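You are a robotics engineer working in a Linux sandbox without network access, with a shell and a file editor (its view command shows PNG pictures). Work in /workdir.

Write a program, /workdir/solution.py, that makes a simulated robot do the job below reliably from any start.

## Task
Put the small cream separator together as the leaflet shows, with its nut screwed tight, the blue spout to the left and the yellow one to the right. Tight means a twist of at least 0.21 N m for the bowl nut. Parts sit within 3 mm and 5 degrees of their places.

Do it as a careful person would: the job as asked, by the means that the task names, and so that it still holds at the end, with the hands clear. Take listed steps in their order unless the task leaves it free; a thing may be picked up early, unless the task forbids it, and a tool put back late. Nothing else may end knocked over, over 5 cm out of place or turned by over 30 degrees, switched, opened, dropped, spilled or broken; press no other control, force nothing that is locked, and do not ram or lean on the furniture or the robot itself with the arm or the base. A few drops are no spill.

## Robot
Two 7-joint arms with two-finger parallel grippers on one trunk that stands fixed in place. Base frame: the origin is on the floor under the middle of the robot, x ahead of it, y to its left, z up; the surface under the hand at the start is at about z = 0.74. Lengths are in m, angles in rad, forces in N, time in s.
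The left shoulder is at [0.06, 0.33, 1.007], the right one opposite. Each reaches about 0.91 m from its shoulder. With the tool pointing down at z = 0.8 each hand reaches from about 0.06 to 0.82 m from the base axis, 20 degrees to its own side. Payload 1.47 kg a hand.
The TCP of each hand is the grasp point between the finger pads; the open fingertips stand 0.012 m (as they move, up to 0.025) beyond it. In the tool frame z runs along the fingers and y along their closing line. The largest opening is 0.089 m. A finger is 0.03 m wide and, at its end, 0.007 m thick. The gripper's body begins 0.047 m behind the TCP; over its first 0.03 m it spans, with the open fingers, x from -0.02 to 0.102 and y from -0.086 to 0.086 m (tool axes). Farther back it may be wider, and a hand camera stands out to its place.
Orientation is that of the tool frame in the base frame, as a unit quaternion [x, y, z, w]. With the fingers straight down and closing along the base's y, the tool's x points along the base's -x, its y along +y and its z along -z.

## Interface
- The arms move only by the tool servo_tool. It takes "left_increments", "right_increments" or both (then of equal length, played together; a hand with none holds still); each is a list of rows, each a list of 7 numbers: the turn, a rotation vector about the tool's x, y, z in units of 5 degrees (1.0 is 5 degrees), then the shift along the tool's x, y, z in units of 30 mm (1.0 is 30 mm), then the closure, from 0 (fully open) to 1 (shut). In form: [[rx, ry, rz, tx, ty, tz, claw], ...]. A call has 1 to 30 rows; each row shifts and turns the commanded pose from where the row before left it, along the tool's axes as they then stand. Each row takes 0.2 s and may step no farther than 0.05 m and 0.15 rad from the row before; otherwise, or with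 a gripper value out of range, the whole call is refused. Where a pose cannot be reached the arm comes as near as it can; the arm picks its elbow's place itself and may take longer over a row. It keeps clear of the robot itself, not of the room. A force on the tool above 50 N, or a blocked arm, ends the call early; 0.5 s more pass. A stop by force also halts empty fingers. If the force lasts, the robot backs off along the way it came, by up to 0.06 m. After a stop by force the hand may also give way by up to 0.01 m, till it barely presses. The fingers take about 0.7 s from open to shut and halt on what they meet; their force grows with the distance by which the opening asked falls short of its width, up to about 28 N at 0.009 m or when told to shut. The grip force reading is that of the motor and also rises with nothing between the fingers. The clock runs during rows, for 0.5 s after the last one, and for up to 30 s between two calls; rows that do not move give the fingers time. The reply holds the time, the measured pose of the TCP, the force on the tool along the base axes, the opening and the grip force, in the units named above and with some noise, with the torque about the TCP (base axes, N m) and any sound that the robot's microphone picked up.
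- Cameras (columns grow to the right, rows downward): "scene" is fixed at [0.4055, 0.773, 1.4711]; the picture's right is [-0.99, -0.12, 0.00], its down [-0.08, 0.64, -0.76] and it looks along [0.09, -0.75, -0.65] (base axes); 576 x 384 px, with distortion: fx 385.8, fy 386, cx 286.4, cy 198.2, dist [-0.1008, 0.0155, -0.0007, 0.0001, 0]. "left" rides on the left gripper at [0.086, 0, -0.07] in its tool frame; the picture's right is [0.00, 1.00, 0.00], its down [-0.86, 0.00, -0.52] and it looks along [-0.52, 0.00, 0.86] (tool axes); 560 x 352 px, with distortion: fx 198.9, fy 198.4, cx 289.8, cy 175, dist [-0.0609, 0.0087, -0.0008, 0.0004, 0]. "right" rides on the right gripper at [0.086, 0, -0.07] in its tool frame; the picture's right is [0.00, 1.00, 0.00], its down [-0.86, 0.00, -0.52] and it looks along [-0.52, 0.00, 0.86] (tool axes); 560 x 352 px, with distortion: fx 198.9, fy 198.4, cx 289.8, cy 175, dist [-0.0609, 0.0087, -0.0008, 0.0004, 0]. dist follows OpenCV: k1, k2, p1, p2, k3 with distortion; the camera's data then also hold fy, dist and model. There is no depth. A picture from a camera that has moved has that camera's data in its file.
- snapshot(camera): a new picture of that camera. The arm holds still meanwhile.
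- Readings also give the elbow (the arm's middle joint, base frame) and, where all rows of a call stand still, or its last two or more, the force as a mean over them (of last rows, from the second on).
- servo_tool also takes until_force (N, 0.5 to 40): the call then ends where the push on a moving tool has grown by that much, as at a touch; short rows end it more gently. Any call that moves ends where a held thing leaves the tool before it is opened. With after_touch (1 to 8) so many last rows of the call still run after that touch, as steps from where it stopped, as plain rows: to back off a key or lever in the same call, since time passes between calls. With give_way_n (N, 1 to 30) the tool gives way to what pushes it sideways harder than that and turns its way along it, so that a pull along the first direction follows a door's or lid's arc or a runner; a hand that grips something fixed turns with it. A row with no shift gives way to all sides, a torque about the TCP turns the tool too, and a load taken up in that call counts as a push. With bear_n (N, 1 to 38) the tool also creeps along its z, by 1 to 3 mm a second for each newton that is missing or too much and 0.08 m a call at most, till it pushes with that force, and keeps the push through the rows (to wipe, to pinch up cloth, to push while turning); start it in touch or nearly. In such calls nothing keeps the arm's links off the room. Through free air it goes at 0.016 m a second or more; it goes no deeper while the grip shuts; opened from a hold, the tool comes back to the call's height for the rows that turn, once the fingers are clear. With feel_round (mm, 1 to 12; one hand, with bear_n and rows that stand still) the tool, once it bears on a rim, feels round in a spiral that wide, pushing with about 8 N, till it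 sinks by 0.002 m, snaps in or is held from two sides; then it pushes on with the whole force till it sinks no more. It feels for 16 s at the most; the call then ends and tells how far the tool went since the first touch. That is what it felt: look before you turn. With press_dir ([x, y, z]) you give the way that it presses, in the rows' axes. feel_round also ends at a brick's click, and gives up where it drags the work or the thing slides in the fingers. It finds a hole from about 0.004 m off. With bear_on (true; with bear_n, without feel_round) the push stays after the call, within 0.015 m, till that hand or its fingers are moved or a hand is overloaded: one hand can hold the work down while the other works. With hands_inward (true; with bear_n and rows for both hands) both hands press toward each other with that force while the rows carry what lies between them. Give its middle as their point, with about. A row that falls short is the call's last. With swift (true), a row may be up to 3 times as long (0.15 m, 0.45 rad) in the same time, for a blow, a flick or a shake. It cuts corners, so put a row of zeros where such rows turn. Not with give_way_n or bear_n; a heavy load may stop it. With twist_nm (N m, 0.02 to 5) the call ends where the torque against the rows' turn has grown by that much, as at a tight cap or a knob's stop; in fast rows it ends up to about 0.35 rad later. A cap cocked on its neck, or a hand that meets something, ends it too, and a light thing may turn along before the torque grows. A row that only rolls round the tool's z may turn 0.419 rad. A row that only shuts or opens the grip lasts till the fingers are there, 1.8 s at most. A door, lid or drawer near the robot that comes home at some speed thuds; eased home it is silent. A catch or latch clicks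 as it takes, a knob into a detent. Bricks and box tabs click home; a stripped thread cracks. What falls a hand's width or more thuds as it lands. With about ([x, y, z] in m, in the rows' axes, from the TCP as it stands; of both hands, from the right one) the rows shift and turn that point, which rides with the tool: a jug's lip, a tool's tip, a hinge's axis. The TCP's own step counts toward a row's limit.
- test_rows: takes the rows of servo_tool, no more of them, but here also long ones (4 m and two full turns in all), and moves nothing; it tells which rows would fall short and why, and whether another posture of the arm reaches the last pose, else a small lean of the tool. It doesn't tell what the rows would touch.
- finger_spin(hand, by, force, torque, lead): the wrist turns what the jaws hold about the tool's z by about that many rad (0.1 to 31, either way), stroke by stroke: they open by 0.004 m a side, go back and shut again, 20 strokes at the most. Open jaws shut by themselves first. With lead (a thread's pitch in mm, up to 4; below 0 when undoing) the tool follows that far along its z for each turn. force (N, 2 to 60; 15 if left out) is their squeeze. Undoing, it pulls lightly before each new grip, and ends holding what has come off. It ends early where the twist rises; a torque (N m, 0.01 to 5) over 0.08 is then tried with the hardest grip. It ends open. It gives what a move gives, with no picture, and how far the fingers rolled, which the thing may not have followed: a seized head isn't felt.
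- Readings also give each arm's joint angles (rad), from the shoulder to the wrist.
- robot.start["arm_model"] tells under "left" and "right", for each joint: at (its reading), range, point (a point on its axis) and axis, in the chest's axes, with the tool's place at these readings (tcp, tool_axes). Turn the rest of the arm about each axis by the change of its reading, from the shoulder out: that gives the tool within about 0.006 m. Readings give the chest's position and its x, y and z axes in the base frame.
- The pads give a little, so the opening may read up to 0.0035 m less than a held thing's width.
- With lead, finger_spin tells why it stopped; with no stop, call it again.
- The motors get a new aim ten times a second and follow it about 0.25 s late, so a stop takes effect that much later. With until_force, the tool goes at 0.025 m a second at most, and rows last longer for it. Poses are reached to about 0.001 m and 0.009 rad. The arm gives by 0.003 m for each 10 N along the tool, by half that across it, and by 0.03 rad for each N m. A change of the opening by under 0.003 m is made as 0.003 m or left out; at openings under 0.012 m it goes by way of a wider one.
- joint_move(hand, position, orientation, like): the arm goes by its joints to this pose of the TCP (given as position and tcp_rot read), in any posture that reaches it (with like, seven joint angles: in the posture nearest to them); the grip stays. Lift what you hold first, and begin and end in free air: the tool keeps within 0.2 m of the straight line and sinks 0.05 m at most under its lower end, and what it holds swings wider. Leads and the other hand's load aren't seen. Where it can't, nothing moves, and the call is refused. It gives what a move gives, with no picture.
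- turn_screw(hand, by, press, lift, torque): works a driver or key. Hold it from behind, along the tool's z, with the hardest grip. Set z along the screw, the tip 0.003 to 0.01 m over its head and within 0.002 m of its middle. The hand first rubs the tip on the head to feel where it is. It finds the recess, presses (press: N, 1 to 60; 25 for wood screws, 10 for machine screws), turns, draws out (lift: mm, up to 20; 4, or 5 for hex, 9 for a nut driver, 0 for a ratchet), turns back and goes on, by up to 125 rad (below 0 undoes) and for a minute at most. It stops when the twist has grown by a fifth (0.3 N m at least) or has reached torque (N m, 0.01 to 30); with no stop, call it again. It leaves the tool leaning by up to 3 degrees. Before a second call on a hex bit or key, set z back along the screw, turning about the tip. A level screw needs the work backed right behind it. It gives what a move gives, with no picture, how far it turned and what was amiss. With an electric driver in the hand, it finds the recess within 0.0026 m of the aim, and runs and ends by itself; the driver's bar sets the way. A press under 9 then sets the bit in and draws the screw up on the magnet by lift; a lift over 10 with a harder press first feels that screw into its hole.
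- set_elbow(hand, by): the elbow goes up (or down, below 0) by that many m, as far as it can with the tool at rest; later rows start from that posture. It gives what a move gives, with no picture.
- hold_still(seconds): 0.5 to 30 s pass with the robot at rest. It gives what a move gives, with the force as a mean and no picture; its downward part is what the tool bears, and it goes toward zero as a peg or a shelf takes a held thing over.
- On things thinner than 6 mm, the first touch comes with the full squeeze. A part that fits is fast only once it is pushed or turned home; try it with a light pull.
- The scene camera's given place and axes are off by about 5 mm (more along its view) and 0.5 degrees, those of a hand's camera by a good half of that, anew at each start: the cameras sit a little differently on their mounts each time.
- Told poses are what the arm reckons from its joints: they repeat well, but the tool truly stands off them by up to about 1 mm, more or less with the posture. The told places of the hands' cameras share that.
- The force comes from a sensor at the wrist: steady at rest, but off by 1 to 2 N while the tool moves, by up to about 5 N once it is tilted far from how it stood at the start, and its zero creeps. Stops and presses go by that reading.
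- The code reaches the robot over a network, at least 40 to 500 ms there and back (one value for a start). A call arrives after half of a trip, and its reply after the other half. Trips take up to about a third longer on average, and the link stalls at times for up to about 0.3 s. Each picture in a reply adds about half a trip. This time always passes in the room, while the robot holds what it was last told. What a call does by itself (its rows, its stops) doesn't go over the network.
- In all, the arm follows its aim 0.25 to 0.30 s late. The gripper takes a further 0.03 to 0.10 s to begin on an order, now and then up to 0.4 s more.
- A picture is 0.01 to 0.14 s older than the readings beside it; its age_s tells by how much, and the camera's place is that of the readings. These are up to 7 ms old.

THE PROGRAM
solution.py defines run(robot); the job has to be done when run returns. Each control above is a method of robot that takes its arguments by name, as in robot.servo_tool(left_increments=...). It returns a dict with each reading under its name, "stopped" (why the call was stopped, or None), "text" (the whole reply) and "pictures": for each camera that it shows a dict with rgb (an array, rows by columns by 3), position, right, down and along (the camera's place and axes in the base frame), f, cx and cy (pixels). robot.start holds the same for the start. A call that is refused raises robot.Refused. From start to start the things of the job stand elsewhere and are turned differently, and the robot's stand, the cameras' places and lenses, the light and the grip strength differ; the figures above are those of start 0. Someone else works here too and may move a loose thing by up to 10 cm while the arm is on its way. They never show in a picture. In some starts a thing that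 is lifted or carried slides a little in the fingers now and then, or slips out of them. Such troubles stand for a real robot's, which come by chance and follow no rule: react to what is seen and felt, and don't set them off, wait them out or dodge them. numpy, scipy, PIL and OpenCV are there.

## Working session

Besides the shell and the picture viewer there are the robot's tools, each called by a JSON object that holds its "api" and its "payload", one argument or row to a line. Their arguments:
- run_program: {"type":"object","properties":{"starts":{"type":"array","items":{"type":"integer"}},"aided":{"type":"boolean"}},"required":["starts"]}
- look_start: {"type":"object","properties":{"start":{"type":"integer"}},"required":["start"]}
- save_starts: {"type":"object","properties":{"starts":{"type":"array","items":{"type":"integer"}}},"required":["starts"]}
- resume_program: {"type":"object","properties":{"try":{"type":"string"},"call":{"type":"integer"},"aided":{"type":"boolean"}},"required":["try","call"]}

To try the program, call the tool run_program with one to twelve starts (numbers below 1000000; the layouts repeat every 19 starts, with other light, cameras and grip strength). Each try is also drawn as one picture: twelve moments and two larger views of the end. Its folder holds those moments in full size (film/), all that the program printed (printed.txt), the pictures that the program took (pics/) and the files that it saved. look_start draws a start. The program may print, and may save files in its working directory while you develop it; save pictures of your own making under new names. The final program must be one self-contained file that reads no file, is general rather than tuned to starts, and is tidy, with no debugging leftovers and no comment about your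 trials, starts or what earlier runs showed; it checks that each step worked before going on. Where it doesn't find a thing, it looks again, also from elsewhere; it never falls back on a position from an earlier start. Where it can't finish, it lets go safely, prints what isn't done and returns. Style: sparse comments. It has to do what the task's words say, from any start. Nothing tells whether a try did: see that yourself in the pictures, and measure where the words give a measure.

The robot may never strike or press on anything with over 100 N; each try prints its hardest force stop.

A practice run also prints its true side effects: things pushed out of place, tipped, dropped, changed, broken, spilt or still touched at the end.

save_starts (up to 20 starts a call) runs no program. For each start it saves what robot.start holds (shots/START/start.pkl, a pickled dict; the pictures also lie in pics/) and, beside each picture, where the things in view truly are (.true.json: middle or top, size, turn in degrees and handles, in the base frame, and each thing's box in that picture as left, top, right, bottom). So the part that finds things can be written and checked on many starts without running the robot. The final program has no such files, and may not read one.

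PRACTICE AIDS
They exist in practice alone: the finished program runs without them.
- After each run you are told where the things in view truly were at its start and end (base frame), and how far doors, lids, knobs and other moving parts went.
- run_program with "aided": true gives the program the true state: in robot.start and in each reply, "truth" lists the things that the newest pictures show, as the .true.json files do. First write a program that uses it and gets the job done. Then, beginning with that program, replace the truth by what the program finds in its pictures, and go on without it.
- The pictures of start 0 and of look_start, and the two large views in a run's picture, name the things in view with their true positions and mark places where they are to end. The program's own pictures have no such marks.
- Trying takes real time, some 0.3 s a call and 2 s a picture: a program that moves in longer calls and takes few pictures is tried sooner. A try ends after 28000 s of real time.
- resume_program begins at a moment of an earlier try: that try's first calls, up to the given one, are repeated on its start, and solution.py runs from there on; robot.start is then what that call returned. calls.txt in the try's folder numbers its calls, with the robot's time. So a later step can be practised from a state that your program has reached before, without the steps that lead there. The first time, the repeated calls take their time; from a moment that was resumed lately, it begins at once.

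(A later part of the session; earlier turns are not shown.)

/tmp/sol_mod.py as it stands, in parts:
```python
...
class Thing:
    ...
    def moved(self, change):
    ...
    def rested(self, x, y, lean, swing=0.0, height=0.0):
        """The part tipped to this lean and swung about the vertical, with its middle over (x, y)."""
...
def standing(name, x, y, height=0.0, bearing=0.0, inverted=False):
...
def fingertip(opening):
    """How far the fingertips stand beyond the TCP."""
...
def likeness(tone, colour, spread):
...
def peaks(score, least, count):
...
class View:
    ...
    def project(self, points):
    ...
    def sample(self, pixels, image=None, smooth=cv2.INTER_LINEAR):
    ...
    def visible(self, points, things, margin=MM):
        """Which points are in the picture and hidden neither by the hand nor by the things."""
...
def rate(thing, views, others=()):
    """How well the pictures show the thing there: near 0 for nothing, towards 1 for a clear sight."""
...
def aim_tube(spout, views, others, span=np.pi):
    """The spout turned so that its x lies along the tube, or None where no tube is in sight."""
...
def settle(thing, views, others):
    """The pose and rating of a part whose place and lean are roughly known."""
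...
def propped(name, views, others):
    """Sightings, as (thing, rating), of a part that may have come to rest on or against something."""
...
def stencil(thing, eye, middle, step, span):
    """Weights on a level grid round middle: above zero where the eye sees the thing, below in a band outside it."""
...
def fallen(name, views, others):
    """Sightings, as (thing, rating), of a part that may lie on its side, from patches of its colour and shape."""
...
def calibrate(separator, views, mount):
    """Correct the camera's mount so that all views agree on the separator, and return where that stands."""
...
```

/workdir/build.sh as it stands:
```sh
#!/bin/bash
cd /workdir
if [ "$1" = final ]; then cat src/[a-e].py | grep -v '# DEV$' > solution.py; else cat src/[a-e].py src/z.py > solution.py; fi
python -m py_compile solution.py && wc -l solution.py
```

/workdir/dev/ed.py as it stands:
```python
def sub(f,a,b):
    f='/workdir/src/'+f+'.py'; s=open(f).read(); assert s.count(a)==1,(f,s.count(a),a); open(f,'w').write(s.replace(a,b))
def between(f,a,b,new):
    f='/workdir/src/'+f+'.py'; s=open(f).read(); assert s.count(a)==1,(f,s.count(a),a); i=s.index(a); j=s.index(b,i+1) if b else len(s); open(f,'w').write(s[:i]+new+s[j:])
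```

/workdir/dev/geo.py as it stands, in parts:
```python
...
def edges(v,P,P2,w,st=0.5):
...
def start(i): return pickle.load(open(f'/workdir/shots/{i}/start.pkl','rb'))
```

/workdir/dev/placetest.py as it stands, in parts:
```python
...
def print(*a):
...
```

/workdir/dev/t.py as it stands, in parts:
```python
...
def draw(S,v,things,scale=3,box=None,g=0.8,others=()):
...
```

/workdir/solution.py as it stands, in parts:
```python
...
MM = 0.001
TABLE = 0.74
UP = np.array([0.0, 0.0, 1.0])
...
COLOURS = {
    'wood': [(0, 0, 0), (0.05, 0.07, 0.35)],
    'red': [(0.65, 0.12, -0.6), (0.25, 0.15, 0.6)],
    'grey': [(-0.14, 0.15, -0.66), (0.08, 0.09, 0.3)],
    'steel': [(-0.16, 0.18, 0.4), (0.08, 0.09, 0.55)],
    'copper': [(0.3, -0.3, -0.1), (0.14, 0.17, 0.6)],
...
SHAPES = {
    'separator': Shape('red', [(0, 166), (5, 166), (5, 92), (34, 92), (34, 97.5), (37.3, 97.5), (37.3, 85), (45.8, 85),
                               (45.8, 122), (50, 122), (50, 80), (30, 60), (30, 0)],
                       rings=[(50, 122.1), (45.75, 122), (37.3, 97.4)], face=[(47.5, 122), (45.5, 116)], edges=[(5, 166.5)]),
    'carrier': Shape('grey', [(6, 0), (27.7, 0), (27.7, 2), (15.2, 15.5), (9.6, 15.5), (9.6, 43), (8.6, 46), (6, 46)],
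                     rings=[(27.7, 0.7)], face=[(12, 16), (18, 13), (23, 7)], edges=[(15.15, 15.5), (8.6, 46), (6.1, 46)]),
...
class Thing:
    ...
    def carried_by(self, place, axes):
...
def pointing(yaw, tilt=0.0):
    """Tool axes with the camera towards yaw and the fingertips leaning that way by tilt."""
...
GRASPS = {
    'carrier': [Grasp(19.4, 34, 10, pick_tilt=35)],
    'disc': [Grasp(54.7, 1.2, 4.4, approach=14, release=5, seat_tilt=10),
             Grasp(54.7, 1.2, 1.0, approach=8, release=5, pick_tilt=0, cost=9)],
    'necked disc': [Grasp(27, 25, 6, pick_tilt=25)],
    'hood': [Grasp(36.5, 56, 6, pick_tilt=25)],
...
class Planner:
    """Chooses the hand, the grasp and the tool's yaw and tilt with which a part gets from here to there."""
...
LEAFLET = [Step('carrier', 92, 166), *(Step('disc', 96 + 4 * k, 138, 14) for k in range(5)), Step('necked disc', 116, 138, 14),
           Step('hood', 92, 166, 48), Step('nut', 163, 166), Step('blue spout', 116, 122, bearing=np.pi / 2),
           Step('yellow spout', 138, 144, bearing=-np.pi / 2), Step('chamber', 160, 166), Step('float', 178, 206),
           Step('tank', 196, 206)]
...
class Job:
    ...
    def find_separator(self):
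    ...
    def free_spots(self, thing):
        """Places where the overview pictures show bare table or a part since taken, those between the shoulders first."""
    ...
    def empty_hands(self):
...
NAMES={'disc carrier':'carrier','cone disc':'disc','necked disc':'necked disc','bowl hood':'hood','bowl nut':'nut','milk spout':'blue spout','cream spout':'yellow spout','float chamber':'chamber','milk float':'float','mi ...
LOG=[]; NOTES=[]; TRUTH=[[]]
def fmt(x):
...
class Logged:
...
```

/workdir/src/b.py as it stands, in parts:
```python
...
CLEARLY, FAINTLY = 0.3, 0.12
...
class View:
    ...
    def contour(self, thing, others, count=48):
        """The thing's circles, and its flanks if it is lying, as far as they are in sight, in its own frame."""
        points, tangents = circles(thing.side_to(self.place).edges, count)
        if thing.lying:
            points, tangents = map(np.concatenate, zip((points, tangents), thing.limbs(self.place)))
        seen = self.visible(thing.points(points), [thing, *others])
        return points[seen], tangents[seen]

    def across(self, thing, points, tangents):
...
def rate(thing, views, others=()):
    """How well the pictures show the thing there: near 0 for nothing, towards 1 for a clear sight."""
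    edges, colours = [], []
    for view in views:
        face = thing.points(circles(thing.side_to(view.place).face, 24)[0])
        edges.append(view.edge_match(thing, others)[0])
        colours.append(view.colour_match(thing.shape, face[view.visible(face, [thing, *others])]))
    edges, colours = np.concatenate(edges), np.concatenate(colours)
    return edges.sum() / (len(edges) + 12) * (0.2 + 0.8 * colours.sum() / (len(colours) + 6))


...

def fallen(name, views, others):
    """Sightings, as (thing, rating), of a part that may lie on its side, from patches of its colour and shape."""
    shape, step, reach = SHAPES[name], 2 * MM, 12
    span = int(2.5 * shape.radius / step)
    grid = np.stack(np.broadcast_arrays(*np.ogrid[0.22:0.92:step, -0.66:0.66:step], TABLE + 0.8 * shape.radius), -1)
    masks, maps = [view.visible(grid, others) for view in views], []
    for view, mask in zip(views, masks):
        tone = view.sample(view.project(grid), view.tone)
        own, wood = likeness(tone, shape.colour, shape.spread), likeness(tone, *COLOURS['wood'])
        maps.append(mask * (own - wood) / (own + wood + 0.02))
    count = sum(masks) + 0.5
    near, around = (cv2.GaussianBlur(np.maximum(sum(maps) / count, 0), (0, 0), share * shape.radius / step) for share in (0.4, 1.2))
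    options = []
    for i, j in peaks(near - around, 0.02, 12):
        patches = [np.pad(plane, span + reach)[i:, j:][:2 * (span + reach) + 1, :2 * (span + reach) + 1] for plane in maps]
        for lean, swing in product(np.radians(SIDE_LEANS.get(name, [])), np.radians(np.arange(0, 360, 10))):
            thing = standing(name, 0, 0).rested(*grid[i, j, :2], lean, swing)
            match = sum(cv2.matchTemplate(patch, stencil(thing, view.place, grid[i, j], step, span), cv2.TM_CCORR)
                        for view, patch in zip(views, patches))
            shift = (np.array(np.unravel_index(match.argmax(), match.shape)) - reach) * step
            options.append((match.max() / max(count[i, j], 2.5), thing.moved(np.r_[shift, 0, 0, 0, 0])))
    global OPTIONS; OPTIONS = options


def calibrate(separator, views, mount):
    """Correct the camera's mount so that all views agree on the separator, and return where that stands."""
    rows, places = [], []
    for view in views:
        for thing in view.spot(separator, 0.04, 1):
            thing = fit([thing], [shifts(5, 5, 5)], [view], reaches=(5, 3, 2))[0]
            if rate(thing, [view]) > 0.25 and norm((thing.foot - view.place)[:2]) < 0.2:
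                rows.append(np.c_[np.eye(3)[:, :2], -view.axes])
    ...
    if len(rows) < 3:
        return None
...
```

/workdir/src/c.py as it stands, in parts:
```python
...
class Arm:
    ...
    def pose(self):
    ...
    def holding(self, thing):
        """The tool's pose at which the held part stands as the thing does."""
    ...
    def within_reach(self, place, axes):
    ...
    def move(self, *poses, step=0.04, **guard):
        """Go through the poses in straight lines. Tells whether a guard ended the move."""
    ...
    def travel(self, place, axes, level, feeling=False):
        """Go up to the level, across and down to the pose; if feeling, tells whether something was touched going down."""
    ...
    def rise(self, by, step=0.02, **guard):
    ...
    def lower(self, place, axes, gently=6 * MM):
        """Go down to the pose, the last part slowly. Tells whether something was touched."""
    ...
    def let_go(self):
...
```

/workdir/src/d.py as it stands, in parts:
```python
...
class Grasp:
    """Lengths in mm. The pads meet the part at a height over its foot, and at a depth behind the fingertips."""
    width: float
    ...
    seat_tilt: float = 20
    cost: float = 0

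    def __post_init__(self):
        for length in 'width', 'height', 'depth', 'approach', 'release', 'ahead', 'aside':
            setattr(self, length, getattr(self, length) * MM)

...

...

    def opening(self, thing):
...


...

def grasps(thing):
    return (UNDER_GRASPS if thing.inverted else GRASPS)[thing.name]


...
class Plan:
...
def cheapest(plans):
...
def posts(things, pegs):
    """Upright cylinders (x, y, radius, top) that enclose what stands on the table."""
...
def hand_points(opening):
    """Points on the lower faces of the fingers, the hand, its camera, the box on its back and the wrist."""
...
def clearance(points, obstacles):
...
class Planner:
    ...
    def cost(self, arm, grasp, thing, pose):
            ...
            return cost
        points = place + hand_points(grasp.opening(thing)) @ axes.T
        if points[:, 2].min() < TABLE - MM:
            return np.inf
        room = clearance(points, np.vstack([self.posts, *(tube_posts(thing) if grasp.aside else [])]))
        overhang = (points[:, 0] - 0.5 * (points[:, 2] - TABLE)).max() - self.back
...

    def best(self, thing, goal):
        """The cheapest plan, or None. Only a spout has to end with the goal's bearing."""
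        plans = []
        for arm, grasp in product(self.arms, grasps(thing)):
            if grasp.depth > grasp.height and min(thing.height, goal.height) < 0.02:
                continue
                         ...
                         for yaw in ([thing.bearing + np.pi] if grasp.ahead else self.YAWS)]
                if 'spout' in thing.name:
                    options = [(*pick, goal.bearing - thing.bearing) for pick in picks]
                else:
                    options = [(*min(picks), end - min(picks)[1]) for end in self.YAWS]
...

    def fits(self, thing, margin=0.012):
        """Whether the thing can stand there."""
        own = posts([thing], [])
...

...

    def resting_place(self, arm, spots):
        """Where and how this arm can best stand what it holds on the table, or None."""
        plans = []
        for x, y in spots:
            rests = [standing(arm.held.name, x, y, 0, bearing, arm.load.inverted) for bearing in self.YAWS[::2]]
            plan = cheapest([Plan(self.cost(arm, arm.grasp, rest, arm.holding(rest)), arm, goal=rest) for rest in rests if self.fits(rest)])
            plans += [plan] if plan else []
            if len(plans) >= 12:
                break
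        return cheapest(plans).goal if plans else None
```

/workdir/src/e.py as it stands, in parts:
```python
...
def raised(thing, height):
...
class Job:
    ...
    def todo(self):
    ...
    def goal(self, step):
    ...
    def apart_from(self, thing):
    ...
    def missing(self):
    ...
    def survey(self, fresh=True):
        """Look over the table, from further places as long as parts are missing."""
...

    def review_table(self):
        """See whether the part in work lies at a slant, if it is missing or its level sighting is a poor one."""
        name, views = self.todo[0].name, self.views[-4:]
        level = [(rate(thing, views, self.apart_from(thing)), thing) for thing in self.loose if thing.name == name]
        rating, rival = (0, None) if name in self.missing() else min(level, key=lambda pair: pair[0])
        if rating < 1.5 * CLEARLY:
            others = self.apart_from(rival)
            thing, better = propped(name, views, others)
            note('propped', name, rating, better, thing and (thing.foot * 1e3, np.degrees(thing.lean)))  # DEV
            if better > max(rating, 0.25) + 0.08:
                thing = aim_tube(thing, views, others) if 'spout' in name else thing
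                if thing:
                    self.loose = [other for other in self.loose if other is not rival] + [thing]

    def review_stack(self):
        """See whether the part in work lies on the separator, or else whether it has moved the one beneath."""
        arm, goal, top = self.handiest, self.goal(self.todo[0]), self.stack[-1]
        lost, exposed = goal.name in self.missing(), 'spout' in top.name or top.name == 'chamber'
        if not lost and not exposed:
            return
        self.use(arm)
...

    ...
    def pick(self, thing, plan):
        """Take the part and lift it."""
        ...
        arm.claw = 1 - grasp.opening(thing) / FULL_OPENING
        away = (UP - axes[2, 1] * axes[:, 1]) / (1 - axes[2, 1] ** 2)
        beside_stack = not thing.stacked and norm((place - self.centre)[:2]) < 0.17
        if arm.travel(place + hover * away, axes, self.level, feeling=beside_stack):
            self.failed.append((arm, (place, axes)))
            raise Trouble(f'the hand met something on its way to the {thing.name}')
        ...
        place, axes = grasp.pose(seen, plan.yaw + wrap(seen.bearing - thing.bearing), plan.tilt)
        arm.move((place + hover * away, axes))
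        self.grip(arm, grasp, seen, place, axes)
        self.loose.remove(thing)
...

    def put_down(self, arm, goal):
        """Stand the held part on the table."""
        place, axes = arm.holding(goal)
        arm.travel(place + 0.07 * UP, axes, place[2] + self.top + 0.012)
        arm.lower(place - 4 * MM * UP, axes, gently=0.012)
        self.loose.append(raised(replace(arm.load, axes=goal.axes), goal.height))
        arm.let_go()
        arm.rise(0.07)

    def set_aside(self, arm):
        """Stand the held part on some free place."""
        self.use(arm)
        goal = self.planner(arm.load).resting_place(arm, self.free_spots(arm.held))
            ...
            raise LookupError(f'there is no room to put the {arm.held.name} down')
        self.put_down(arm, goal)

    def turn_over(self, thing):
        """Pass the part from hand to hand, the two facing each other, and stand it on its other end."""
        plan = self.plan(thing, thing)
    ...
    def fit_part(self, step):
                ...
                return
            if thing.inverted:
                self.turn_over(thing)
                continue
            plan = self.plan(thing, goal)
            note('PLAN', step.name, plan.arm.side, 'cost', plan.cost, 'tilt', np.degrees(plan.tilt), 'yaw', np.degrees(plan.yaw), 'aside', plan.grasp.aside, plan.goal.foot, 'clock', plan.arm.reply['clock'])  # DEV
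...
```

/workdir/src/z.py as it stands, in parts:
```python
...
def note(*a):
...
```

```bash
cd /workdir; cat > dev/edit5.py <<'EOF'
import sys; sys.path.insert(0,'dev')
from ed import *
between('b', "def fallen(", "def calibrate(", '''def fallen(name, views, others, is_free):
    """Sightings, as (thing, rating), of a part that may lie on its side, from patches of its colour and shape."""
    shape, step, reach = SHAPES[name], 2 * MM, 12
    span = int(2.5 * shape.radius / step)
    grid = np.stack(np.broadcast_arrays(*np.ogrid[0.22:0.92:step, -0.66:0.66:step], TABLE + 0.8 * shape.radius), -1)
    maps, count, found = [], 0.5, []
    for view in views:
        seen, tone = view.visible(grid, others), view.sample(view.project(grid), view.tone)
        own, wood = likeness(tone, shape.colour, shape.spread), likeness(tone, *COLOURS['wood'])
        maps.append(seen * (own - wood) / (own + wood + 0.02))
        count += seen
    near, around = (cv2.GaussianBlur(np.maximum(sum(maps) / count, 0), (0, 0), share * shape.radius / step) for share in (0.4, 1.2))
    for i, j in [cell for cell in peaks(near - around, 0.02, 30) if is_free(grid[tuple(cell)])][:12]:
        size, options = 2 * (span + reach) + 1, []
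        patches = [np.pad(plane, span + reach)[i:i + size, j:j + size] for plane in maps]
        for lean, swing in product(np.radians(SIDE_LEANS[name]), np.radians(np.arange(0, 360, 10))):
            thing = standing(name, 0, 0).rested(*grid[i, j, :2], lean, swing)
            match = sum(cv2.matchTemplate(patch, stencil(thing, view.place, grid[i, j], step, span), cv2.TM_CCORR)
                        for view, patch in zip(views, patches))
            shift = (np.array(np.unravel_index(match.argmax(), match.shape)) - reach) * step
            options.append((match.max() / max(count[i, j], 2.5), thing.moved(np.r_[shift, 0, 0, 0, 0])))
        for match, thing in sorted(options, key=lambda pair: -pair[0])[:3]:
            if match > 0.5:
                thing, rating = settle(thing, views, others)
                found.append((thing, rating * np.sqrt(match)))
    return found


''')
sub('b', """    return edges.sum() / (len(edges) + 12) * (0.2 + 0.8 * colours.sum() / (len(colours) + 6))
""", """    return edges.sum() / (len(edges) + 12) * (1 if thing.lying else 0.2 + 0.8 * colours.sum() / (len(colours) + 6))
""")
sub('d', '''    """Lengths in mm. The pads meet the part at a height over its foot, and at a depth behind the fingertips."""''',
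 '''    """Lengths in mm. The pads meet the part at a height over its foot, and at a depth behind the fingertips."""''')
sub('d', """    cost: float = 0

    def __post_init__(self):
""", """    cost: float = 0
    lying: bool = False

    def __post_init__(self):
""")
sub('d', """

def grasps(thing):""", """SIDE_GRASPS = {name: Grasp(*lengths, approach=14, release=14, pick_tilt=0 if name == 'chamber' else 60, lying=True)
               for name, *lengths in [('carrier', 55.4, 1, 6), ('necked disc', 55, 1, 6), ('hood', 66, 16, 8), ('nut', 29.6, 6.5, 4),
                                      ('blue spout', 28, 14, -38), ('yellow spout', 28, 14, -38), ('chamber', 52, 38, 6),
                                      ('float', 41.2, 4, 5)]}


def grasps(thing):""")
sub('d', """        points = place + hand_points(grasp.opening(thing)) @ axes.T
        if points[:, 2].min() < TABLE - MM:
            return np.inf
""", """        opening = grasp.opening(thing)
        points = place + hand_points(opening) @ axes.T
        if (points[:, 2] - 0.1 * (fingertip(opening) - hand_points(opening)[:, 2])).min() < TABLE - MM:
            return np.inf
""")
sub('d', """        plans = []
        for arm, grasp in product(self.arms, grasps(thing)):
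""", """        if thing.lying:
            return self.righting(thing)
        plans = []
        for arm, grasp in product(self.arms, grasps(thing)):
""")
sub('d', """    def fits(self, thing, margin=0.012):
""", """    def righting(self, thing):
        \"\"\"The cheapest way to take a lying part. The farther the hand leans over its top, the more it can be raised.\"\"\"
        grasp, plans = SIDE_GRASPS[thing.name], []
        for arm, side, over in product(self.arms, (1, -1), np.radians(np.arange(-grasp.pick_tilt, grasp.pick_tilt + 1, 10))):
            if 'spout' in thing.name:
                yaw, tilt, short = thing.leans_towards + side * np.pi / 2, over, 0
            else:
                yaw, tilt = thing.leans_towards + (side < 0) * np.pi, -side * (thing.lean - np.pi / 2 + over)
                short = np.clip((0.1 if side > 0 else 0.5) - over, 0, 0.6)
            cost = self.cost(arm, grasp, thing, grasp.pose(thing, yaw, tilt))
            plans.append(Plan(cost + 2 * abs(tilt) + 8 * short, arm, grasp, tilt, yaw))
        return cheapest(plans)

    def fits(self, thing, margin=0.012):
""")
between('d', "    def resting_place(", None, '''    def resting_place(self, arm, spots):
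        """Where and how this arm can best stand what it holds on the table, or None."""
        plans, load = [], arm.load
        leans, height = (np.radians(np.arange(15, 130, 10)), 0.006) if arm.grasp.lying else ([np.pi * load.inverted], 0)
        for x, y in spots:
            rests = [load.rested(x, y, lean, swing, height) for lean, swing in product(leans, self.YAWS[::2])]
            plan = cheapest([Plan(self.cost(arm, arm.grasp, rest, arm.holding(rest)) + 8 * rest.lean, arm, goal=rest)
                             for rest in rests if self.fits(rest)])
            plans += [plan] if plan else []
            if len(plans) >= 12:
                break
        return cheapest(plans).goal if plans else None
''')
between('e', "    def review_table(self):", "    def review_stack(self):", '''    def review_table(self):
        """See whether the part in work leans or lies somewhere, if it is missing or was seen standing only poorly."""
        name, views = self.todo[0].name, self.views[-4:]
        known = [(thing, rate(thing, views, self.apart_from(thing))) for thing in self.loose if thing.name == name]
        rival, rating = (None, 0) if name in self.missing() else min(known, key=lambda pair: pair[1])
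        if rating > 1.5 * CLEARLY:
            return
        others = self.apart_from(rival)
        obstacles, found = posts(others, self.pegs), propped(name, views, others)
        if name in SIDE_LEANS:
            found += fallen(name, views, others, lambda place: clearance(place[None] + 0.003 * UP, obstacles) > 0)
        note('propped', name, rating, [(r, t.foot * 1e3, np.degrees(t.lean)) for t, r in sorted(found, key=lambda p: -p[1])[:1] + sorted([p for p in found if not p[0].lying], key=lambda p: -p[1])[:1]])  # DEV
        thing, better = max(found, key=lambda pair: pair[1], default=(None, 0))
        if better > max(rating, 0.25) + 0.08:
            if 'spout' in name:
                thing = aim_tube(thing, views, others) or thing.lying and thing
            if thing:
                self.loose = [other for other in self.loose if other is not rival] + [thing]

''')
sub('e', """        if 'spout' in thing.name:
            seen = aim_tube(seen, [view], others) or seen
""", """        if 'spout' in thing.name and not thing.lying:
            seen = aim_tube(seen, [view], others) or seen
""")
sub('e', """        away = (UP - axes[2, 1] * axes[:, 1]) / (1 - axes[2, 1] ** 2)
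""", """        away = axes[:, 2] if thing.lying else UP - axes[2, 1] * axes[:, 1]
        hover_by = hover * away / away[2]
""")
sub('e', """        if arm.travel(place + hover * away, axes, self.level, feeling=beside_stack):
""", """        if arm.travel(place + hover_by, axes, self.level, feeling=beside_stack):
""")
sub('e', """        arm.move((place + hover * away, axes))
""", """        arm.move(arm.within_reach(place + hover_by, axes))
""")
between('e', "    def put_down(self, arm, goal):", "    def set_aside(", '''    def put_down(self, arm, goal):
        """Stand the held part on the table."""
        (place, axes), slanting = arm.holding(goal), arm.grasp.lying
        arm.travel(place + 0.07 * UP, axes, place[2] + self.top + 0.012 + 0.02 * slanting)
        arm.lower(place - 4 * MM * UP, axes, gently=0.012)
        self.loose.append(raised(replace(arm.load, axes=goal.axes), goal.height))
        arm.let_go()
        if slanting:
            arm.move((arm.aim[0] - 0.03 * axes[:, 2], axes), step=0.008)
        arm.rise(0.07)

''')
sub('e', """    def turn_over(self, thing):
""", """    def stand_up(self, thing):
        \"\"\"Take a part that lies on its side and set it down so nearly upright that it settles on its foot.\"\"\"
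        plan = self.plan(thing, thing)
        note('PLAN lying', plan.arm.side, 'cost', plan.cost, 'tilt', np.degrees(plan.tilt), 'yaw', np.degrees(plan.yaw), 'towards', np.degrees(thing.leans_towards))  # DEV
        self.pick(thing, plan)
        self.set_aside(plan.arm)
        self.survey()

    def turn_over(self, thing):
""")
sub('e', """        self.put_down(arm, goal)

    def stand_up""", """        note('rest', goal.foot * 1e3, np.degrees(goal.lean), np.degrees(goal.leans_towards), 'tool', arm.holding(goal)[1][:, 2] * 100)  # DEV
        self.put_down(arm, goal)

    def stand_up""")
sub('e', """            if thing.inverted:
                self.turn_over(thing)
                continue
""", """            if thing.inverted or thing.lying:
                (self.stand_up if thing.lying else self.turn_over)(thing)
                continue
""")
EOF
python dev/edit5.py; ./build.sh; cat dev/fliptest.py | head -50
```

```text
1560 solution.py

LEAFLET[:] = LEAFLET[9:] + LEAFLET[:9]
TEST = ['blue spout', 'yellow spout', 'tank']
_fit = Job.fit_part
def fit_part(self, step):
    if step.name == 'carrier': raise LookupError('test over')
    thing = next((t for t in self.loose if t.name == step.name), None)
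    if step.name in TEST and thing:
        TEST.remove(step.name)
        self.inspect = lambda arm, view: None
        try: self.turn_over(thing)
        finally: del self.inspect
        raise Trouble('flipped')
    _fit(self, step)
Job.fit_part = fit_part
```

```bash
cd /workdir; cat dev/mkresume.py; cat > dev/lietest.py <<'EOF'

import random
SEEN = {}
_getattr = Logged.__getattr__
def getattr_(s, n):
    call = _getattr(s, n)
    def wrapped(**k):
        out = call(**k)
        for t in out.get('truth') or []: SEEN[NAMES.get(t['name'])] = t
        return out
    return wrapped
Logged.__getattr__ = getattr_
def lay(self, thing):
    planner = self.planner(thing); spout = 'spout' in thing.name
    plans = [Plan(planner.cost(arm, g, thing, g.pose(thing, yaw, tilt)) + 20 * tilt, arm, g, tilt, yaw) for arm in self.arms for g in (GRASPS[thing.name][1:] if spout else GRASPS[thing.name])
             for yaw in Planner.YAWS for tilt in np.radians([-35, -25, -15, 0]) if not spout or np.cos(yaw - thing.bearing) > 0.2]
    plan = cheapest(plans); arm = plan.arm
    self.pick(thing, plan); spots = list(self.free_spots(thing)); planner = self.planner(thing)
    for k in range(6000):
        x, y = RNG.choice(spots); h = 0.004 + k * 0.00001
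        axes = pointing(RNG.uniform(-3.14, 3.14), np.radians(88 if spout else 100) + plan.tilt - (0 if spout else 0.00005 * k))
        load = arm.held.carried_by(np.zeros(3), axes); rest = load.rested(x, y, load.lean, 0, h)
        if rest.stacked or not planner.fits(rest, 0.03 if spout else 0.015): continue
        if planner.cost(arm, arm.grasp, rest, arm.holding(rest)) < 2.5: break
    place, axes = arm.holding(rest); note('LAY', thing.name, 'pick tilt', np.degrees(plan.tilt), 'h', h * 1e3, 'lean', np.degrees(rest.lean), rest.foot * 1e3)
    arm.travel(place + 0.07 * UP, axes, place[2] + self.top + 0.04); arm.lower(place, axes); arm.let_go()
    arm.move((arm.aim[0] - 0.035 * axes[:, 2], axes), step=0.008); arm.rise(0.07)
def state(self, name):
    t = SEEN.get(name); found = [x for x in self.loose if x.name == name]
    return f"{name} true {t and (t['centre'], t.get('tilt'))} found {[(fmt(x.points(x.shape.height / 2 * UP) * 1e3), round(np.degrees(x.lean))) for x in found]}"
def test(self):
    self.find_separator(); self.calibrate(); self.survey(fresh=False)
    Job.review_stack = lambda self: None
    names = list(TESTED); RNG.shuffle(names)
    for name in names:
        step = next(s for s in LEAFLET if s.name == name); LEAFLET.remove(step); LEAFLET.insert(0, step)
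        get = lambda: next((t for t in self.loose if t.name == name), None)
        try:
            if not get(): continue
            lay(self, get())
        except Trouble as e: note('TROUBLE laying', e); self.empty_hands()
        first = len(LOG); self.survey(); note('LAID', first, state(self, name))
        for k in range(4):
            if not get() or not get().lying: break
            try: self.stand_up(get())
            except LookupError as e: note('TROUBLE', e); break
            except Trouble as e: note('TROUBLE', e); self.empty_hands(); self.survey()
            note('RAISED', state(self, name))
        if not get() or get().lying or get().inverted:
            LEAFLET.remove(step); self.loose = [t for t in self.loose if t.name != name]
    LEAFLET.clear()
Job.run = test
_run = run
def run(robot):
    global RNG, TESTED
    RNG = random.Random(str(robot.start['left_position']) + 'c')
    TESTED = ['carrier', 'necked disc', 'hood', 'nut', 'chamber', 'float', RNG.choice(['blue spout', 'yellow spout'])]
    _run(robot)
EOF
./build.sh; cat dev/lietest.py >> solution.py
```

```text
"""python dev/mkresume.py RUN NDONE : dev solution.py that goes on from a moment of RUN with NDONE steps done"""
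import sys,glob,subprocess,pickle,numpy as np
run,n=sys.argv[1],int(sys.argv[2]); d=glob.glob('/workdir/runs/'+run)[0]
st=pickle.load(open(d+'/log.pkl','rb'))[0]
M={};C=[];P=[]
for l in open(d+'/notes.txt'):
    if ' calibrated ' in l:
        M[l.split()[2]]=(np.array(l.split('[')[2].split(']')[0].split(),float)*1e-3).tolist()
        C.append(np.array(l.split('[')[1].split(']')[0].split(),float))
    if ' sight ' in l and 'disc' in l and '0.7675' in l and float(l.split()[-1])>0.3:
        p=[float(x) for x in l.split('[')[1].split()[:2]]
        if all(np.hypot(p[0]-q[0],p[1]-q[1])>0.02 for q in P): P.append(p)
c=np.mean(C,0)
subprocess.run('/workdir/build.sh')
extra=sys.argv[3] if len(sys.argv)>3 else ''
open('/workdir/solution.py','a').write(f'''
def _setup(self):
    self.stack=[standing('separator',{c[0]},{c[1]})]
    for step in LEAFLET[:{n}]: self.stack.append(raised(self.goal(step),NUT_TIGHT) if step.name=='nut' else self.goal(step))
    for arm in self.arms: arm.mount[:]={M!r}[arm.side]
    self.pegs=[np.array(p) for p in {P!r}]
    self.handled=True
    for arm in self.arms: arm.parked=abs(arm.place[1])>0.44 and arm.place[2]>1.05 and arm.place[0]<0.35
    self.survey()
    {extra}
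Job.find_separator=_setup; Job.calibrate=lambda self: None
_survey=Job.survey
Job.survey=lambda self,fresh=True: _survey(self) if fresh else None
_run=run
def run(robot):
    robot.start.setdefault('arm_model',{ {k:dict(point=np.array(v['point']).tolist()) for k,v in st['arm_model'].items() if k in('left','right')} !r})
    robot.start.setdefault('chest position',{list(map(float,st['chest position']))!r})
    _run(robot)
''')
1560 solution.py
```

{"api": "run_program", "payload": {
  "starts": [1,2],
  "aided": true
}}

```text
start 1: the program ran to its end; ended at 1847 s after 556 calls; force stops 0; side effects: none; picture: runs/034_start1/film.png
truly, at the start (base frame, m): disc carrier middle [0.371, 0.095, 0.763], turned 4.0 degrees; cone disc middle [0.406, 0.373, 0.776], turned -79.0 degrees; cone disc middle [0.421, 0.29, 0.776], turned -79.0 degrees; cone disc middle [0.437, 0.206, 0.776], turned -79.0 degrees; cone disc middle [0.489, 0.389, 0.776], turned -79.0 degrees; cone disc middle [0.505, 0.305, 0.776], turned -79.0 degrees; necked disc middle [0.521, 0.222, 0.783], turned -79.0 degrees; bowl hood middle [0.645, 0.117, 0.771], turned 180.0 degrees; milk spout middle [0.612, -0.118, 0.754], turned 154.0 degrees; cream spout middle [0.38, -0.172, 0.754], turned 116.0 degrees; float chamber middle [0.402, -0.477, 0.763], turned 114.0 degrees; milk float middle [0.317, 0.222, 0.753], turned -145.0 degrees; milk tank middle [0.567, -0.294, 0.772], turned 8.0 degrees; bowl nut middle [0.295, 0.071, 0.746], turned 148.0 degrees; drying board middle [0.463, 0.298, 0.764], turned -79.0 degrees; small separator crank middle [0.565, 0.0, 0.771], turned to 0.0 degrees (shut 0.0, open 360.0)
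truly, at the end (base frame, m): disc carrier middle [0.353, 0.06, 0.763], turned -9.0 degrees; cone disc middle [0.406, 0.373, 0.776], turned -79.0 degrees; cone disc middle [0.421, 0.29, 0.776], turned -79.0 degrees; cone disc middle [0.437, 0.207, 0.776], turned -78.0 degrees; cone disc middle [0.489, 0.389, 0.776], turned -79.0 degrees; cone disc middle [0.505, 0.305, 0.776], turned -79.0 degrees; necked disc middle [0.354, -0.064, 0.755], turned -43.0 degrees; bowl hood middle [0.608, 0.138, 0.771], turned 145.0 degrees; milk spout middle [0.3, -0.308, 0.754], turned -138.0 degrees; cream spout middle [0.38, -0.172, 0.754], turned 116.0 degrees; float chamber middle [0.536, -0.148, 0.763], turned -92.0 degrees; milk float middle [0.61, 0.419, 0.753], turned -154.0 degrees; milk tank middle [0.567, -0.294, 0.772], turned 8.0 degrees; bowl nut middle [0.396, 0.065, 0.746], turned 109.0 degrees; drying board middle [0.463, 0.298, 0.764], turned -79.0 degrees
truly, parts that move: small separator crank turns from 0 (shut) to 360 (open) degrees: 0 at the start, 0 to 0 on the way, 0 at the end
troubles ['53 laying the necked disc slipped out of the fingers', '355 laying the nut slipped out of the fingers', '439 the carrier slipped out of the fingers']

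start 2: the program ran to its end; ended at 1444 s after 477 calls; force stops 0; side effects: none; picture: runs/034_start2/film.png
truly, at the start (base frame, m): disc carrier middle [0.822, 0.414, 0.763], turned 52.0 degrees; cone disc middle [0.612, 0.47, 0.776], turned -85.0 degrees; cone disc middle [0.62, 0.385, 0.776], turned -85.0 degrees; cone disc middle [0.628, 0.301, 0.776], turned -85.0 degrees; cone disc middle [0.697, 0.478, 0.776], turned -85.0 degrees; cone disc middle [0.704, 0.393, 0.776], turned -85.0 degrees; necked disc middle [0.712, 0.309, 0.783], turned -85.0 degrees; bowl hood middle [0.458, 0.479, 0.771], turned 24.0 degrees; milk spout middle [0.762, -0.032, 0.754], turned 138.0 degrees; cream spout middle [0.54, 0.003, 0.754], turned -53.0 degrees; float chamber middle [0.498, -0.209, 0.763], turned -79.0 degrees; milk float middle [0.481, 0.214, 0.753], turned -76.0 degrees; milk tank middle [0.693, -0.279, 0.772], turned -148.0 degrees; bowl nut middle [0.53, 0.289, 0.746], turned -49.0 degrees
truly, at the end (base frame, m): disc carrier middle [0.472, 0.121, 0.763], turned -12.0 degrees; cone disc middle [0.612, 0.47, 0.776], turned -85.0 degrees; cone disc middle [0.62, 0.385, 0.776], turned -85.0 degrees; cone disc middle [0.629, 0.301, 0.776], turned -84.0 degrees; cone disc middle [0.697, 0.478, 0.776], turned -85.0 degrees; cone disc middle [0.705, 0.393, 0.776], turned -85.0 degrees; necked disc middle [0.56, -0.09, 0.755], turned 62.0 degrees; bowl hood middle [0.468, -0.203, 0.771], turned 144.0 degrees; milk spout middle [0.79, -0.025, 0.754], turned 91.0 degrees; cream spout middle [0.54, 0.003, 0.754], turned -53.0 degrees; float chamber middle [0.716, 0.046, 0.763], turned -131.0 degrees; milk float middle [0.463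, -0.065, 0.753], turned -38.0 degrees; milk tank middle [0.693, -0.279, 0.772], turned -148.0 degrees; bowl nut middle [0.574, 0.279, 0.746], turned -72.0 degrees
truly, parts that move: small separator crank turns from 0 (shut) to 360 (open) degrees: 0 at the start, 0 to 0 on the way, 0 at the end
troubles ['82 the chamber slipped out of the fingers', '102 laying the fingers met something over the yellow spout', '129 laying the float slipped out of the fingers', '211 laying the nut slipped out of the fingers', '260 the left arm did not get there: out of reach', '278 the left arm did not get there: out of reach']
```

```bash
cd /workdir; for s in 1 2; do echo == $s; grep -E "LAY|LAID|RAISED|STOPPED|TROUBLE|TEXT|propped|Traceback|PLAN|rest |closed|confirm" runs/034_start$s/notes.txt | cut -c1-190 | sed 's/ F (.*//; s/the commanded pose.*//'; done
```

```text
== 1
47 confirm necked disc ([0.5198 0.2211 0.7675] [-0.4 -0.4 0.0] 0.000 0.487)
50 closed 0.026 0.027 d [0.3 -0.1 0.7]
51 LAY necked disc pick tilt -35.0 h 13.2 lean 97.3 [355.8 -16.5 780.7]
53 STOPPED stopped in row 24 (left hand): the held thing left the tool; 
53 TROUBLE laying the necked disc slipped out of the fingers
68 propped necked disc 0 ((0.478 [458.5 150.1 770.4] 120.2) (0.206 [462.2 142.6 748.0] 51.0))
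68 LAID 53 necked disc true ([0.465, 0.137, 0.758], 117) found [('[465.0 138.4 762.6]', 120)]
68 PLAN lying right cost 5.0 tilt 0.223 yaw 118.8 towards -61.2
72 confirm necked disc ([0.5 0.2 0.8] [-0.8 1.5 0.0] 120.1 0.488)
75 closed 0.055 0.055 d [-0.7 0.6 -0.3]
76 rest [317.1 14.8 773.4] 85.0 -81.4 tool [8.3 -56.2 -82.3]
97 propped necked disc 0 ((0.484 [317.3 2.9 767.2] 116.7) (0.183 [311.5 -2.8 754.2] 57.8))
97 RAISED necked disc true ([0.32, -0.012, 0.758], 117) found [('[320.0 -10.7 760.2]', 117)]
97 PLAN lying left cost 1.8 tilt -26.7 yaw -78.8 towards -78.8
101 confirm necked disc ([0.3 -0.0 0.8] [-0.7 -3.4 0.0] 100.0 0.545)
104 closed 0.054 0.055 d [-0.3 -0.3 0.1]
105 rest [344.8 -52.8 761.8] 35.0 -58.8 tool [42.5 -70.0 -57.4]
126 RAISED necked disc true ([0.354, -0.064, 0.755], 0) found [('[354.0 -64.7 755.5]', 0)]
131 confirm hood ([0.6448 0.1170 0.7400] [-0.4 0.7 0.0] 0.000 0.500)
134 closed 0.037 0.036 d [0.5 0.2 0.9]
135 LAY hood pick tilt -35.0 h 10.9 lean 97.7 [331.2 477.9 788.0]
156 propped hood 0 ((0.476 [328.4 485.2 774.0] 90.8))
156 LAID 141 hood true ([0.317, 0.456, 0.773], 90) found [('[317.2 456.3 773.5]', 91)]
156 PLAN lying left cost 3.2 tilt 30.8 yaw 68.9 towards -111.1
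161 confirm hood ([0.3 0.5 0.8] [-0.7 -1.0 0.0] 77.2 0.390)
164 closed 0.066 0.066 d [-0.3 0.3 -0.2]
165 rest [598.0 129.4 759.9] 25.0 -131.1 tool [-37.9 -43.4 -81.7]
186 RAISED hood true ([0.608, 0.138, 0.771], 0) found [('[607.4 137.9 771.0]', 0)]
189 confirm blue spout ([0.6343 -0.1286 0.7400] [-0.0 0.4 0.0] 154.4 0.507)
192 closed 0.003 0.005 d [-0.0 -0.2 2.0]
193 LAY blue spout pick tilt -35.0 h 4.7 lean 87.7 [415.4 -317.8 793.4]
214 propped blue spout 0 ((0.707 [364.6 -314.2 791.2] 90.4) (0.328 [361.5 -356.8 774.2] 40.4))
214 LAID 199 blue spout true ([0.342, -0.33, 0.778], 90) found [('[364.7 -328.2 791.0]', 90)]
214 PLAN lying right cost 0.000 tilt 0.000 yaw 0.253 towards -89.7
219 confirm blue spout ([0.4 -0.3 0.8] [0.7 -0.8 0.0] -179.9 0.557)
222 closed 0.028 0.028 d [-0.1 0.1 -0.3]
223 rest [317.3 -294.9 765.0] 25.0 -69.7 tool [31.3 -85.4 -41.6]
244 propped blue spout 0 ((0.686 [318.6 -290.9 740.9] 0.253) (0.686 [318.6 -290.9 740.9] 0.253))
258 RAISED blue spout true ([0.3, -0.308, 0.754], 0) found [('[318.0 -291.3 754.0]', 0)]
261 confirm chamber ([0.4007 -0.4766 0.7400] [1.8 0.8 0.0] 0.000 0.651)
264 closed 0.052 0.052 d [0.9 0.7 -0.9]
265 LAY chamber pick tilt -35.0 h 4.9 lean 99.3 [345.3 -398.1 794.6]
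287 propped chamber 0 ((0.804 [383.6 -402.4 788.0] 123.9) (0.394 [377.0 -419.6 773.3] 34.1))
301 propped chamber 0 ((0.931 [383.3 -403.0 786.5] 123.0) (0.344 [378.0 -419.0 775.3] 42.1))
301 LAID 272 chamber true ([0.378, -0.422, 0.774], 123) found [('[376.4 -421.0 774.0]', 123)]
301 PLAN lying right cost 2.3 tilt -33.0 yaw -111.2 towards -111.2
304 confirm chamber ([0.4 -0.4 0.8] [1.5 -0.3 0.0] 70.0 0.647)
308 closed 0.052 0.052 d [0.4 0.7 -0.6]
309 rest [519.8 -151.9 765.0] 25.0 8.8 tool [89.6 14.0 -42.1]
345 RAISED chamber true ([0.536, -0.148, 0.763], 0) found [('[534.2 -148.9 763.0]', 0)]
350 confirm nut ([0.2946 0.0710 0.7400] [0.4 0.6 0.0] 0.000 0.651)
353 closed 0.030 0.030 d [0.7 -0.8 2.3]
354 LAY nut pick tilt -25.0 h 36.2 lean 90.7 [355.3 32.3 791.1]
355 STOPPED stopped in row 5 (left hand): the held thing left the tool; 
355 TROUBLE laying the nut slipped out of the fingers
384 LAID 355 nut true ([0.396, 0.065, 0.746], 0) found [('[395.5 64.1 746.5]', 0)]
388 confirm carrier ([0.3745 0.1105 0.7400] [0.9 2.8 0.0] 0.000 0.338)
391 closed 0.019 0.019 d [0.2 -0.2 -0.4]
392 LAY carrier pick tilt -35.0 h 14.6 lean 97.4 [326.3 37.8 782.3]
413 propped carrier 0 ((0.613 [323.6 44.2 765.4] 113.0) (0.252 [337.5 50.8 751.6] 59.7))
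427 propped carrier 0 ((0.607 [323.5 43.7 765.9] 112.9) (0.338 [152.6 158.4 761.3] 28.4))
427 LAID 398 carrier true ([0.318, 0.065, 0.757], 112) found [('[317.7 64.1 756.9]', 113)]
427 PLAN lying right cost 1.3 tilt -32.9 yaw 106.1 towards 106.1
433 confirm carrier ([0.3 0.0 0.8] [0.4 0.1 0.0] -69.8 0.581)
436 closed 0.053 0.055 d [-0.2 0.6 -0.4]
437 rest [340.6 55.3 757.7] 25.0 26.1 tool [73.6 36.1 -57.3]
439 STOPPED stopped in row 1 (right hand): the held thing left the tool; 
439 TROUBLE the carrier slipped out of the fingers
454 propped carrier 0 ((0.657 [308.6 29.2 766.1] 111.7) (0.268 [227.2 80.5 761.0] 52.2))
468 propped carrier 0 ((0.680 [308.3 29.3 765.9] 112.7) (0.343 [151.5 162.2 759.7] 28.4))
468 RAISED carrier true ([0.314, 0.05, 0.757], 112) found [('[313.7 49.8 757.1]', 113)]
468 PLAN lying right cost 1.2 tilt -32.7 yaw 75.2 towards 75.2
471 confirm carrier ([0.3 0.0 0.8] [0.5 0.2 0.0] -100.0 0.614)
474 closed 0.053 0.055 d [0.2 0.1 -0.1]
475 rest [341.4 54.0 757.7] 25.0 35.2 tool [66.9 47.4 -57.3]
510 RAISED carrier true ([0.353, 0.06, 0.763], 0) found [('[352.5 60.1 763.0]', 0)]
515 confirm float ([0.3161 0.2222 0.7400] [-0.5 0.8 0.0] 0.000 0.393)
518 closed 0.013 0.013 d [0.7 0.9 -0.3]
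519 LAY float pick tilt -35.0 h 15.1 lean 96.9 [596.2 438.8 776.5]
540 propped float 0.438 ((0.486 [611.5 419.3 737.7] 0.430) (0.486 [611.5 419.3 737.7] 0.430))
554 propped float 0.365 ((0.446 [611.7 420.0 737.5] 5.5) (0.446 [611.7 420.0 737.5] 5.5))
554 LAID 525 float true ([0.61, 0.419, 0.753], 0) found [('[611.8 418.8 750.3]', 6)]
== 2
45 confirm chamber ([0.4978 -0.2099 0.7400] [0.8 0.8 0.0] 0.000 0.630)
48 closed 0.051 0.052 d [-0.1 0.0 0.3]
49 LAY chamber pick tilt -35.0 h 5.6 lean 99.6 [522.9 -297.9 795.3]
70 propped chamber 0 ((0.778 [528.8 -297.7 787.8] 122.0) (0.283 [945.6 371.9 753.0] 0.603))
70 LAID 55 chamber true ([0.509, -0.3, 0.773], 122) found [('[509.4 -299.9 775.6]', 122)]
70 PLAN lying right cost 5.3 tilt 32.0 yaw 6.5 towards -173.5
75 confirm chamber ([0.5 -0.3 0.8] [0.6 -0.5 0.0] 10.0 0.680)
79 closed 0.051 0.052 d [0.8 0.2 0.3]
80 rest [483.2 -153.2 771.8] 35.0 166.3 tool [-79.5 19.7 -57.3]
82 STOPPED stopped in row 9 (right hand): the held thing left the tool; 
82 TROUBLE the chamber slipped out of the fingers
96 RAISED chamber true ([0.716, 0.046, 0.763], 0) found [('[717.2 45.3 763.0]', 0)]
99 confirm yellow spout ([0.5246 0.0241 0.7400] [-0.9 -0.3 0.0] -53.6 0.613)
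102 TROUBLE laying the fingers met something over the yellow spout
117 LAID 102 yellow spout true ([0.54, 0.003, 0.754], 0) found [('[525.0 24.7 754.0]', 0)]
123 confirm float ([0.4818 0.2134 0.7400] [0.0 -1.6 0.0] 0.000 0.450)
126 closed 0.013 0.013 d [-0.2 0.2 -0.8]
127 LAY float pick tilt -35.0 h 15.0 lean 96.7 [478.6 249.6 776.3]
129 STOPPED stopped in row 28 (left hand): the held thing left the tool; 
129 TROUBLE laying the float slipped out of the fingers
144 propped float 0 ((0.639 [541.9 382.1 758.5] 132.8) (0.261 [535.5 380.9 752.9] 45.8))
144 LAID 129 float true ([0.533, 0.38, 0.753], 129) found [('[532.5 380.9 749.7]', 133)]
144 PLAN lying left cost 4.9 tilt 2.8 yaw 7.4 towards -172.6
149 confirm float ([0.5 0.4 0.8] [-1.1 -0.8 0.0] 0.480 0.525)
152 closed 0.041 0.041 d [0.3 -0.5 -0.9]
153 rest [465.4 -71.9 767.2] 95.0 67.4 tool [22.3 52.9 -81.8]
174 propped float 0 ((0.499 [465.2 -57.2 762.6] 131.2) (0.198 [460.6 -46.4 745.7] 28.6))
174 RAISED float true ([0.467, -0.048, 0.753], 129) found [('[467.7 -47.8 754.2]', 131)]
174 PLAN lying right cost 4.4 tilt -21.2 yaw 75.1 towards 75.1
177 confirm float ([0.5 -0.1 0.8] [0.5 0.5 0.0] -100.1 0.510)
180 closed 0.042 0.041 d [-0.2 -0.5 -0.7]
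181 rest [461.7 -66.2 762.9] 55.0 35.1 tool [67.2 46.9 -57.4]
202 RAISED float true ([0.463, -0.065, 0.753], 0) found [('[463.7 -64.4 752.9]', 0)]
206 confirm nut ([0.5307 0.2884 0.7400] [-0.5 -0.3 0.0] 0.000 0.610)
209 closed 0.030 0.030 d [0.7 -0.7 2.2]
210 LAY nut pick tilt -25.0 h 36.2 lean 90.6 [596.5 602.0 791.0]
211 STOPPED stopped in row 5 (left hand): the held thing left the tool; 
211 TROUBLE laying the nut slipped out of the fingers
226 LAID 211 nut true ([0.574, 0.279, 0.746], 0) found [('[573.9 280.0 746.5]', 0)]
231 confirm carrier ([0.8223 0.4133 0.7400] [0.4 -0.6 0.0] 0.000 0.413)
234 closed 0.019 0.019 d [0.0 -0.0 -0.9]
235 LAY carrier pick tilt -35.0 h 14.2 lean 97.1 [521.7 -158.1 781.9]
257 propped carrier 0 ((0.606 [516.9 -157.3 766.4] 111.9) (0.126 [364.4 264.4 767.2] 31.7))
257 LAID 242 carrier true ([0.496, -0.152, 0.757], 112) found [('[496.5 -151.1 757.8]', 112)]
257 PLAN lying left cost 2.6 tilt 51.9 yaw 343.2 towards 163.2
260 TEXT (left hand out of reach, approached as far as the arm can: row 15 (row 15: the arm would meet the robot's body; short by 0.011 m and 0.017 rad))
260 TROUBLE the left arm did not get there: out of reach
275 propped carrier 0 ((0.636 [516.4 -157.2 766.5] 112.2) (0.095 [399.6 525.8 763.4] 36.6))
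275 RAISED carrier true ([0.496, -0.152, 0.757], 112) found [('[495.9 -151.3 757.8]', 112)]
275 PLAN lying left cost 2.7 tilt 52.2 yaw 343.9 towards 163.9
278 TEXT (left hand out of reach, approached as far as the arm can: row 15 (row 15: the arm would meet the robot's body; short by 0.034 m and 0.052 rad))
278 TROUBLE the left arm did not get there: out of reach
293 propped carrier 0 ((0.609 [516.0 -157.8 765.7] 113.1) (0.120 [383.8 499.6 745.4] 50.2))
293 RAISED carrier true ([0.496, -0.152, 0.757], 112) found [('[495.8 -151.6 756.7]', 113)]
293 PLAN lying left cost 2.8 tilt 43.1 yaw 342.8 towards 162.8
298 confirm carrier ([0.5 -0.2 0.8] [-0.6 -0.6 0.0] -20.0 0.361)
301 closed 0.053 0.055 d [-0.6 -0.4 -0.5]
302 rest [476.4 131.6 761.9] 35.0 -117.2 tool [-26.3 -51.4 -81.7]
323 RAISED carrier true ([0.472, 0.121, 0.763], 0) found [('[472.0 121.7 763.0]', 0)]
328 confirm necked disc ([0.7124 0.3083 0.7675] [-0.5 0.3 0.0] 0.000 0.429)
331 closed 0.026 0.027 d [0.2 0.9 0.4]
332 LAY necked disc pick tilt -35.0 h 12.7 lean 97.3 [542.4 -189.7 780.3]
354 propped necked disc 0 ((0.514 [542.7 -182.7 765.5] 119.4) (0.212 [520.4 -158.7 754.8] 55.7))
354 LAID 339 necked disc true ([0.531, -0.175, 0.758], 117) found [('[531.8 -174.7 757.9]', 119)]
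354 PLAN lying left cost 2.1 tilt 59.4 yaw 323.6 towards 143.6
359 confirm necked disc ([0.5 -0.2 0.8] [-0.3 -1.7 0.0] -39.8 0.359)
363 closed 0.055 0.055 d [0.6 0.0 -0.7]
364 rest [555.6 -94.7 757.6] 25.0 43.7 tool [41.3 40.0 -81.8]
386 RAISED necked disc true ([0.56, -0.09, 0.755], 0) found [('[559.8 -89.4 755.5]', 0)]
391 confirm hood ([0.4582 0.4793 0.7400] [-0.2 -0.6 0.0] 0.000 0.586)
394 closed 0.036 0.036 d [1.2 0.5 2.0]
395 LAY hood pick tilt -35.0 h 10.7 lean 98.0 [504.9 479.5 788.0]
417 propped hood 0 ((0.337 [484.5 531.7 769.5] 88.6))
417 LAID 402 hood true ([0.491, 0.52, 0.77], 117) found [('[492.6 501.7 770.3]', 89)]
417 PLAN lying left cost 0.739 tilt -8.6 yaw -74.9 towards -74.9
422 confirm hood ([0.5 0.5 0.8] [0.6 -0.6 0.0] -72.5 0.191)
425 closed 0.066 0.066 d [0.1 0.4 -0.4]
426 rest [462.8 -199.4 759.9] 25.0 -54.9 tool [46.6 -67.3 -57.4]
447 propped hood 0 ((0.230 [900.8 58.2 775.7] 91.3))
461 propped hood 0 ((0.267 [456.5 -193.1 788.2] 115.7))
475 propped hood 0 ((0.272 [479.1 -202.3 787.9] 114.7) (0.183 [709.8 0.2 743.6] 45.9))
475 RAISED hood true ([0.468, -0.203, 0.771], 180) found []
```

```bash
cd /workdir; grep END runs/034_start*/notes.txt; cat > dev/lie3.py <<'EOF'
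from lie import *
V,o=load('034_start2',402,'hood'); c=np.array([0.491,0.52,0.77]); rows=[]
F=S.fallen('hood',V,o,lambda p:True)
mid=lambda p:p.points(p.shape.height/2*S.UP)
for th,r in sorted(F,key=lambda p:-p[1])[:5]:
    print('r %.2f edge %.2f'%(r,S.rate(th,V,o)),np.round((mid(th)-c)*1e3),'lean %.0f tow %.0f'%(np.degrees(th.lean),np.degrees(th.leans_towards)))
th=max(F,key=lambda p:p[1])[0]
rows+=[draw(S,v,[],scale=3,box=(c,100,70)) for v in V]+[draw(S,v,[th],scale=3,box=(c,100,70),others=o) for v in V]
V,o=load('034_start2',430,'hood'); c=np.array([0.468,-0.203,0.771])
rows+=[draw(S,v,[],scale=3,box=(c,100,70)) for v in V]
cv2.imwrite('/workdir/v/lie.png',grid(rows,4))
EOF
timeout 500 python dev/lie3.py
```

```text
runs/034_start1/notes.txt:556 END real 3599.0 cpu 1339.8
runs/034_start2/notes.txt:477 END real 2735.8 cpu 951.7
r 0.34 edge 0.31 [  2. -18.   0.] lean 88 tow -75
r 0.31 edge 0.28 [  2. -15.   8.] lean 83 tow -65
r 0.30 edge 0.35 [ 215. -499.   -1.] lean 120 tow -87
r 0.30 edge 0.28 [ -0. -10.  -7.] lean 114 tow -50
r 0.26 edge 0.31 [ 214. -495.   -3.] lean 113 tow -90
```

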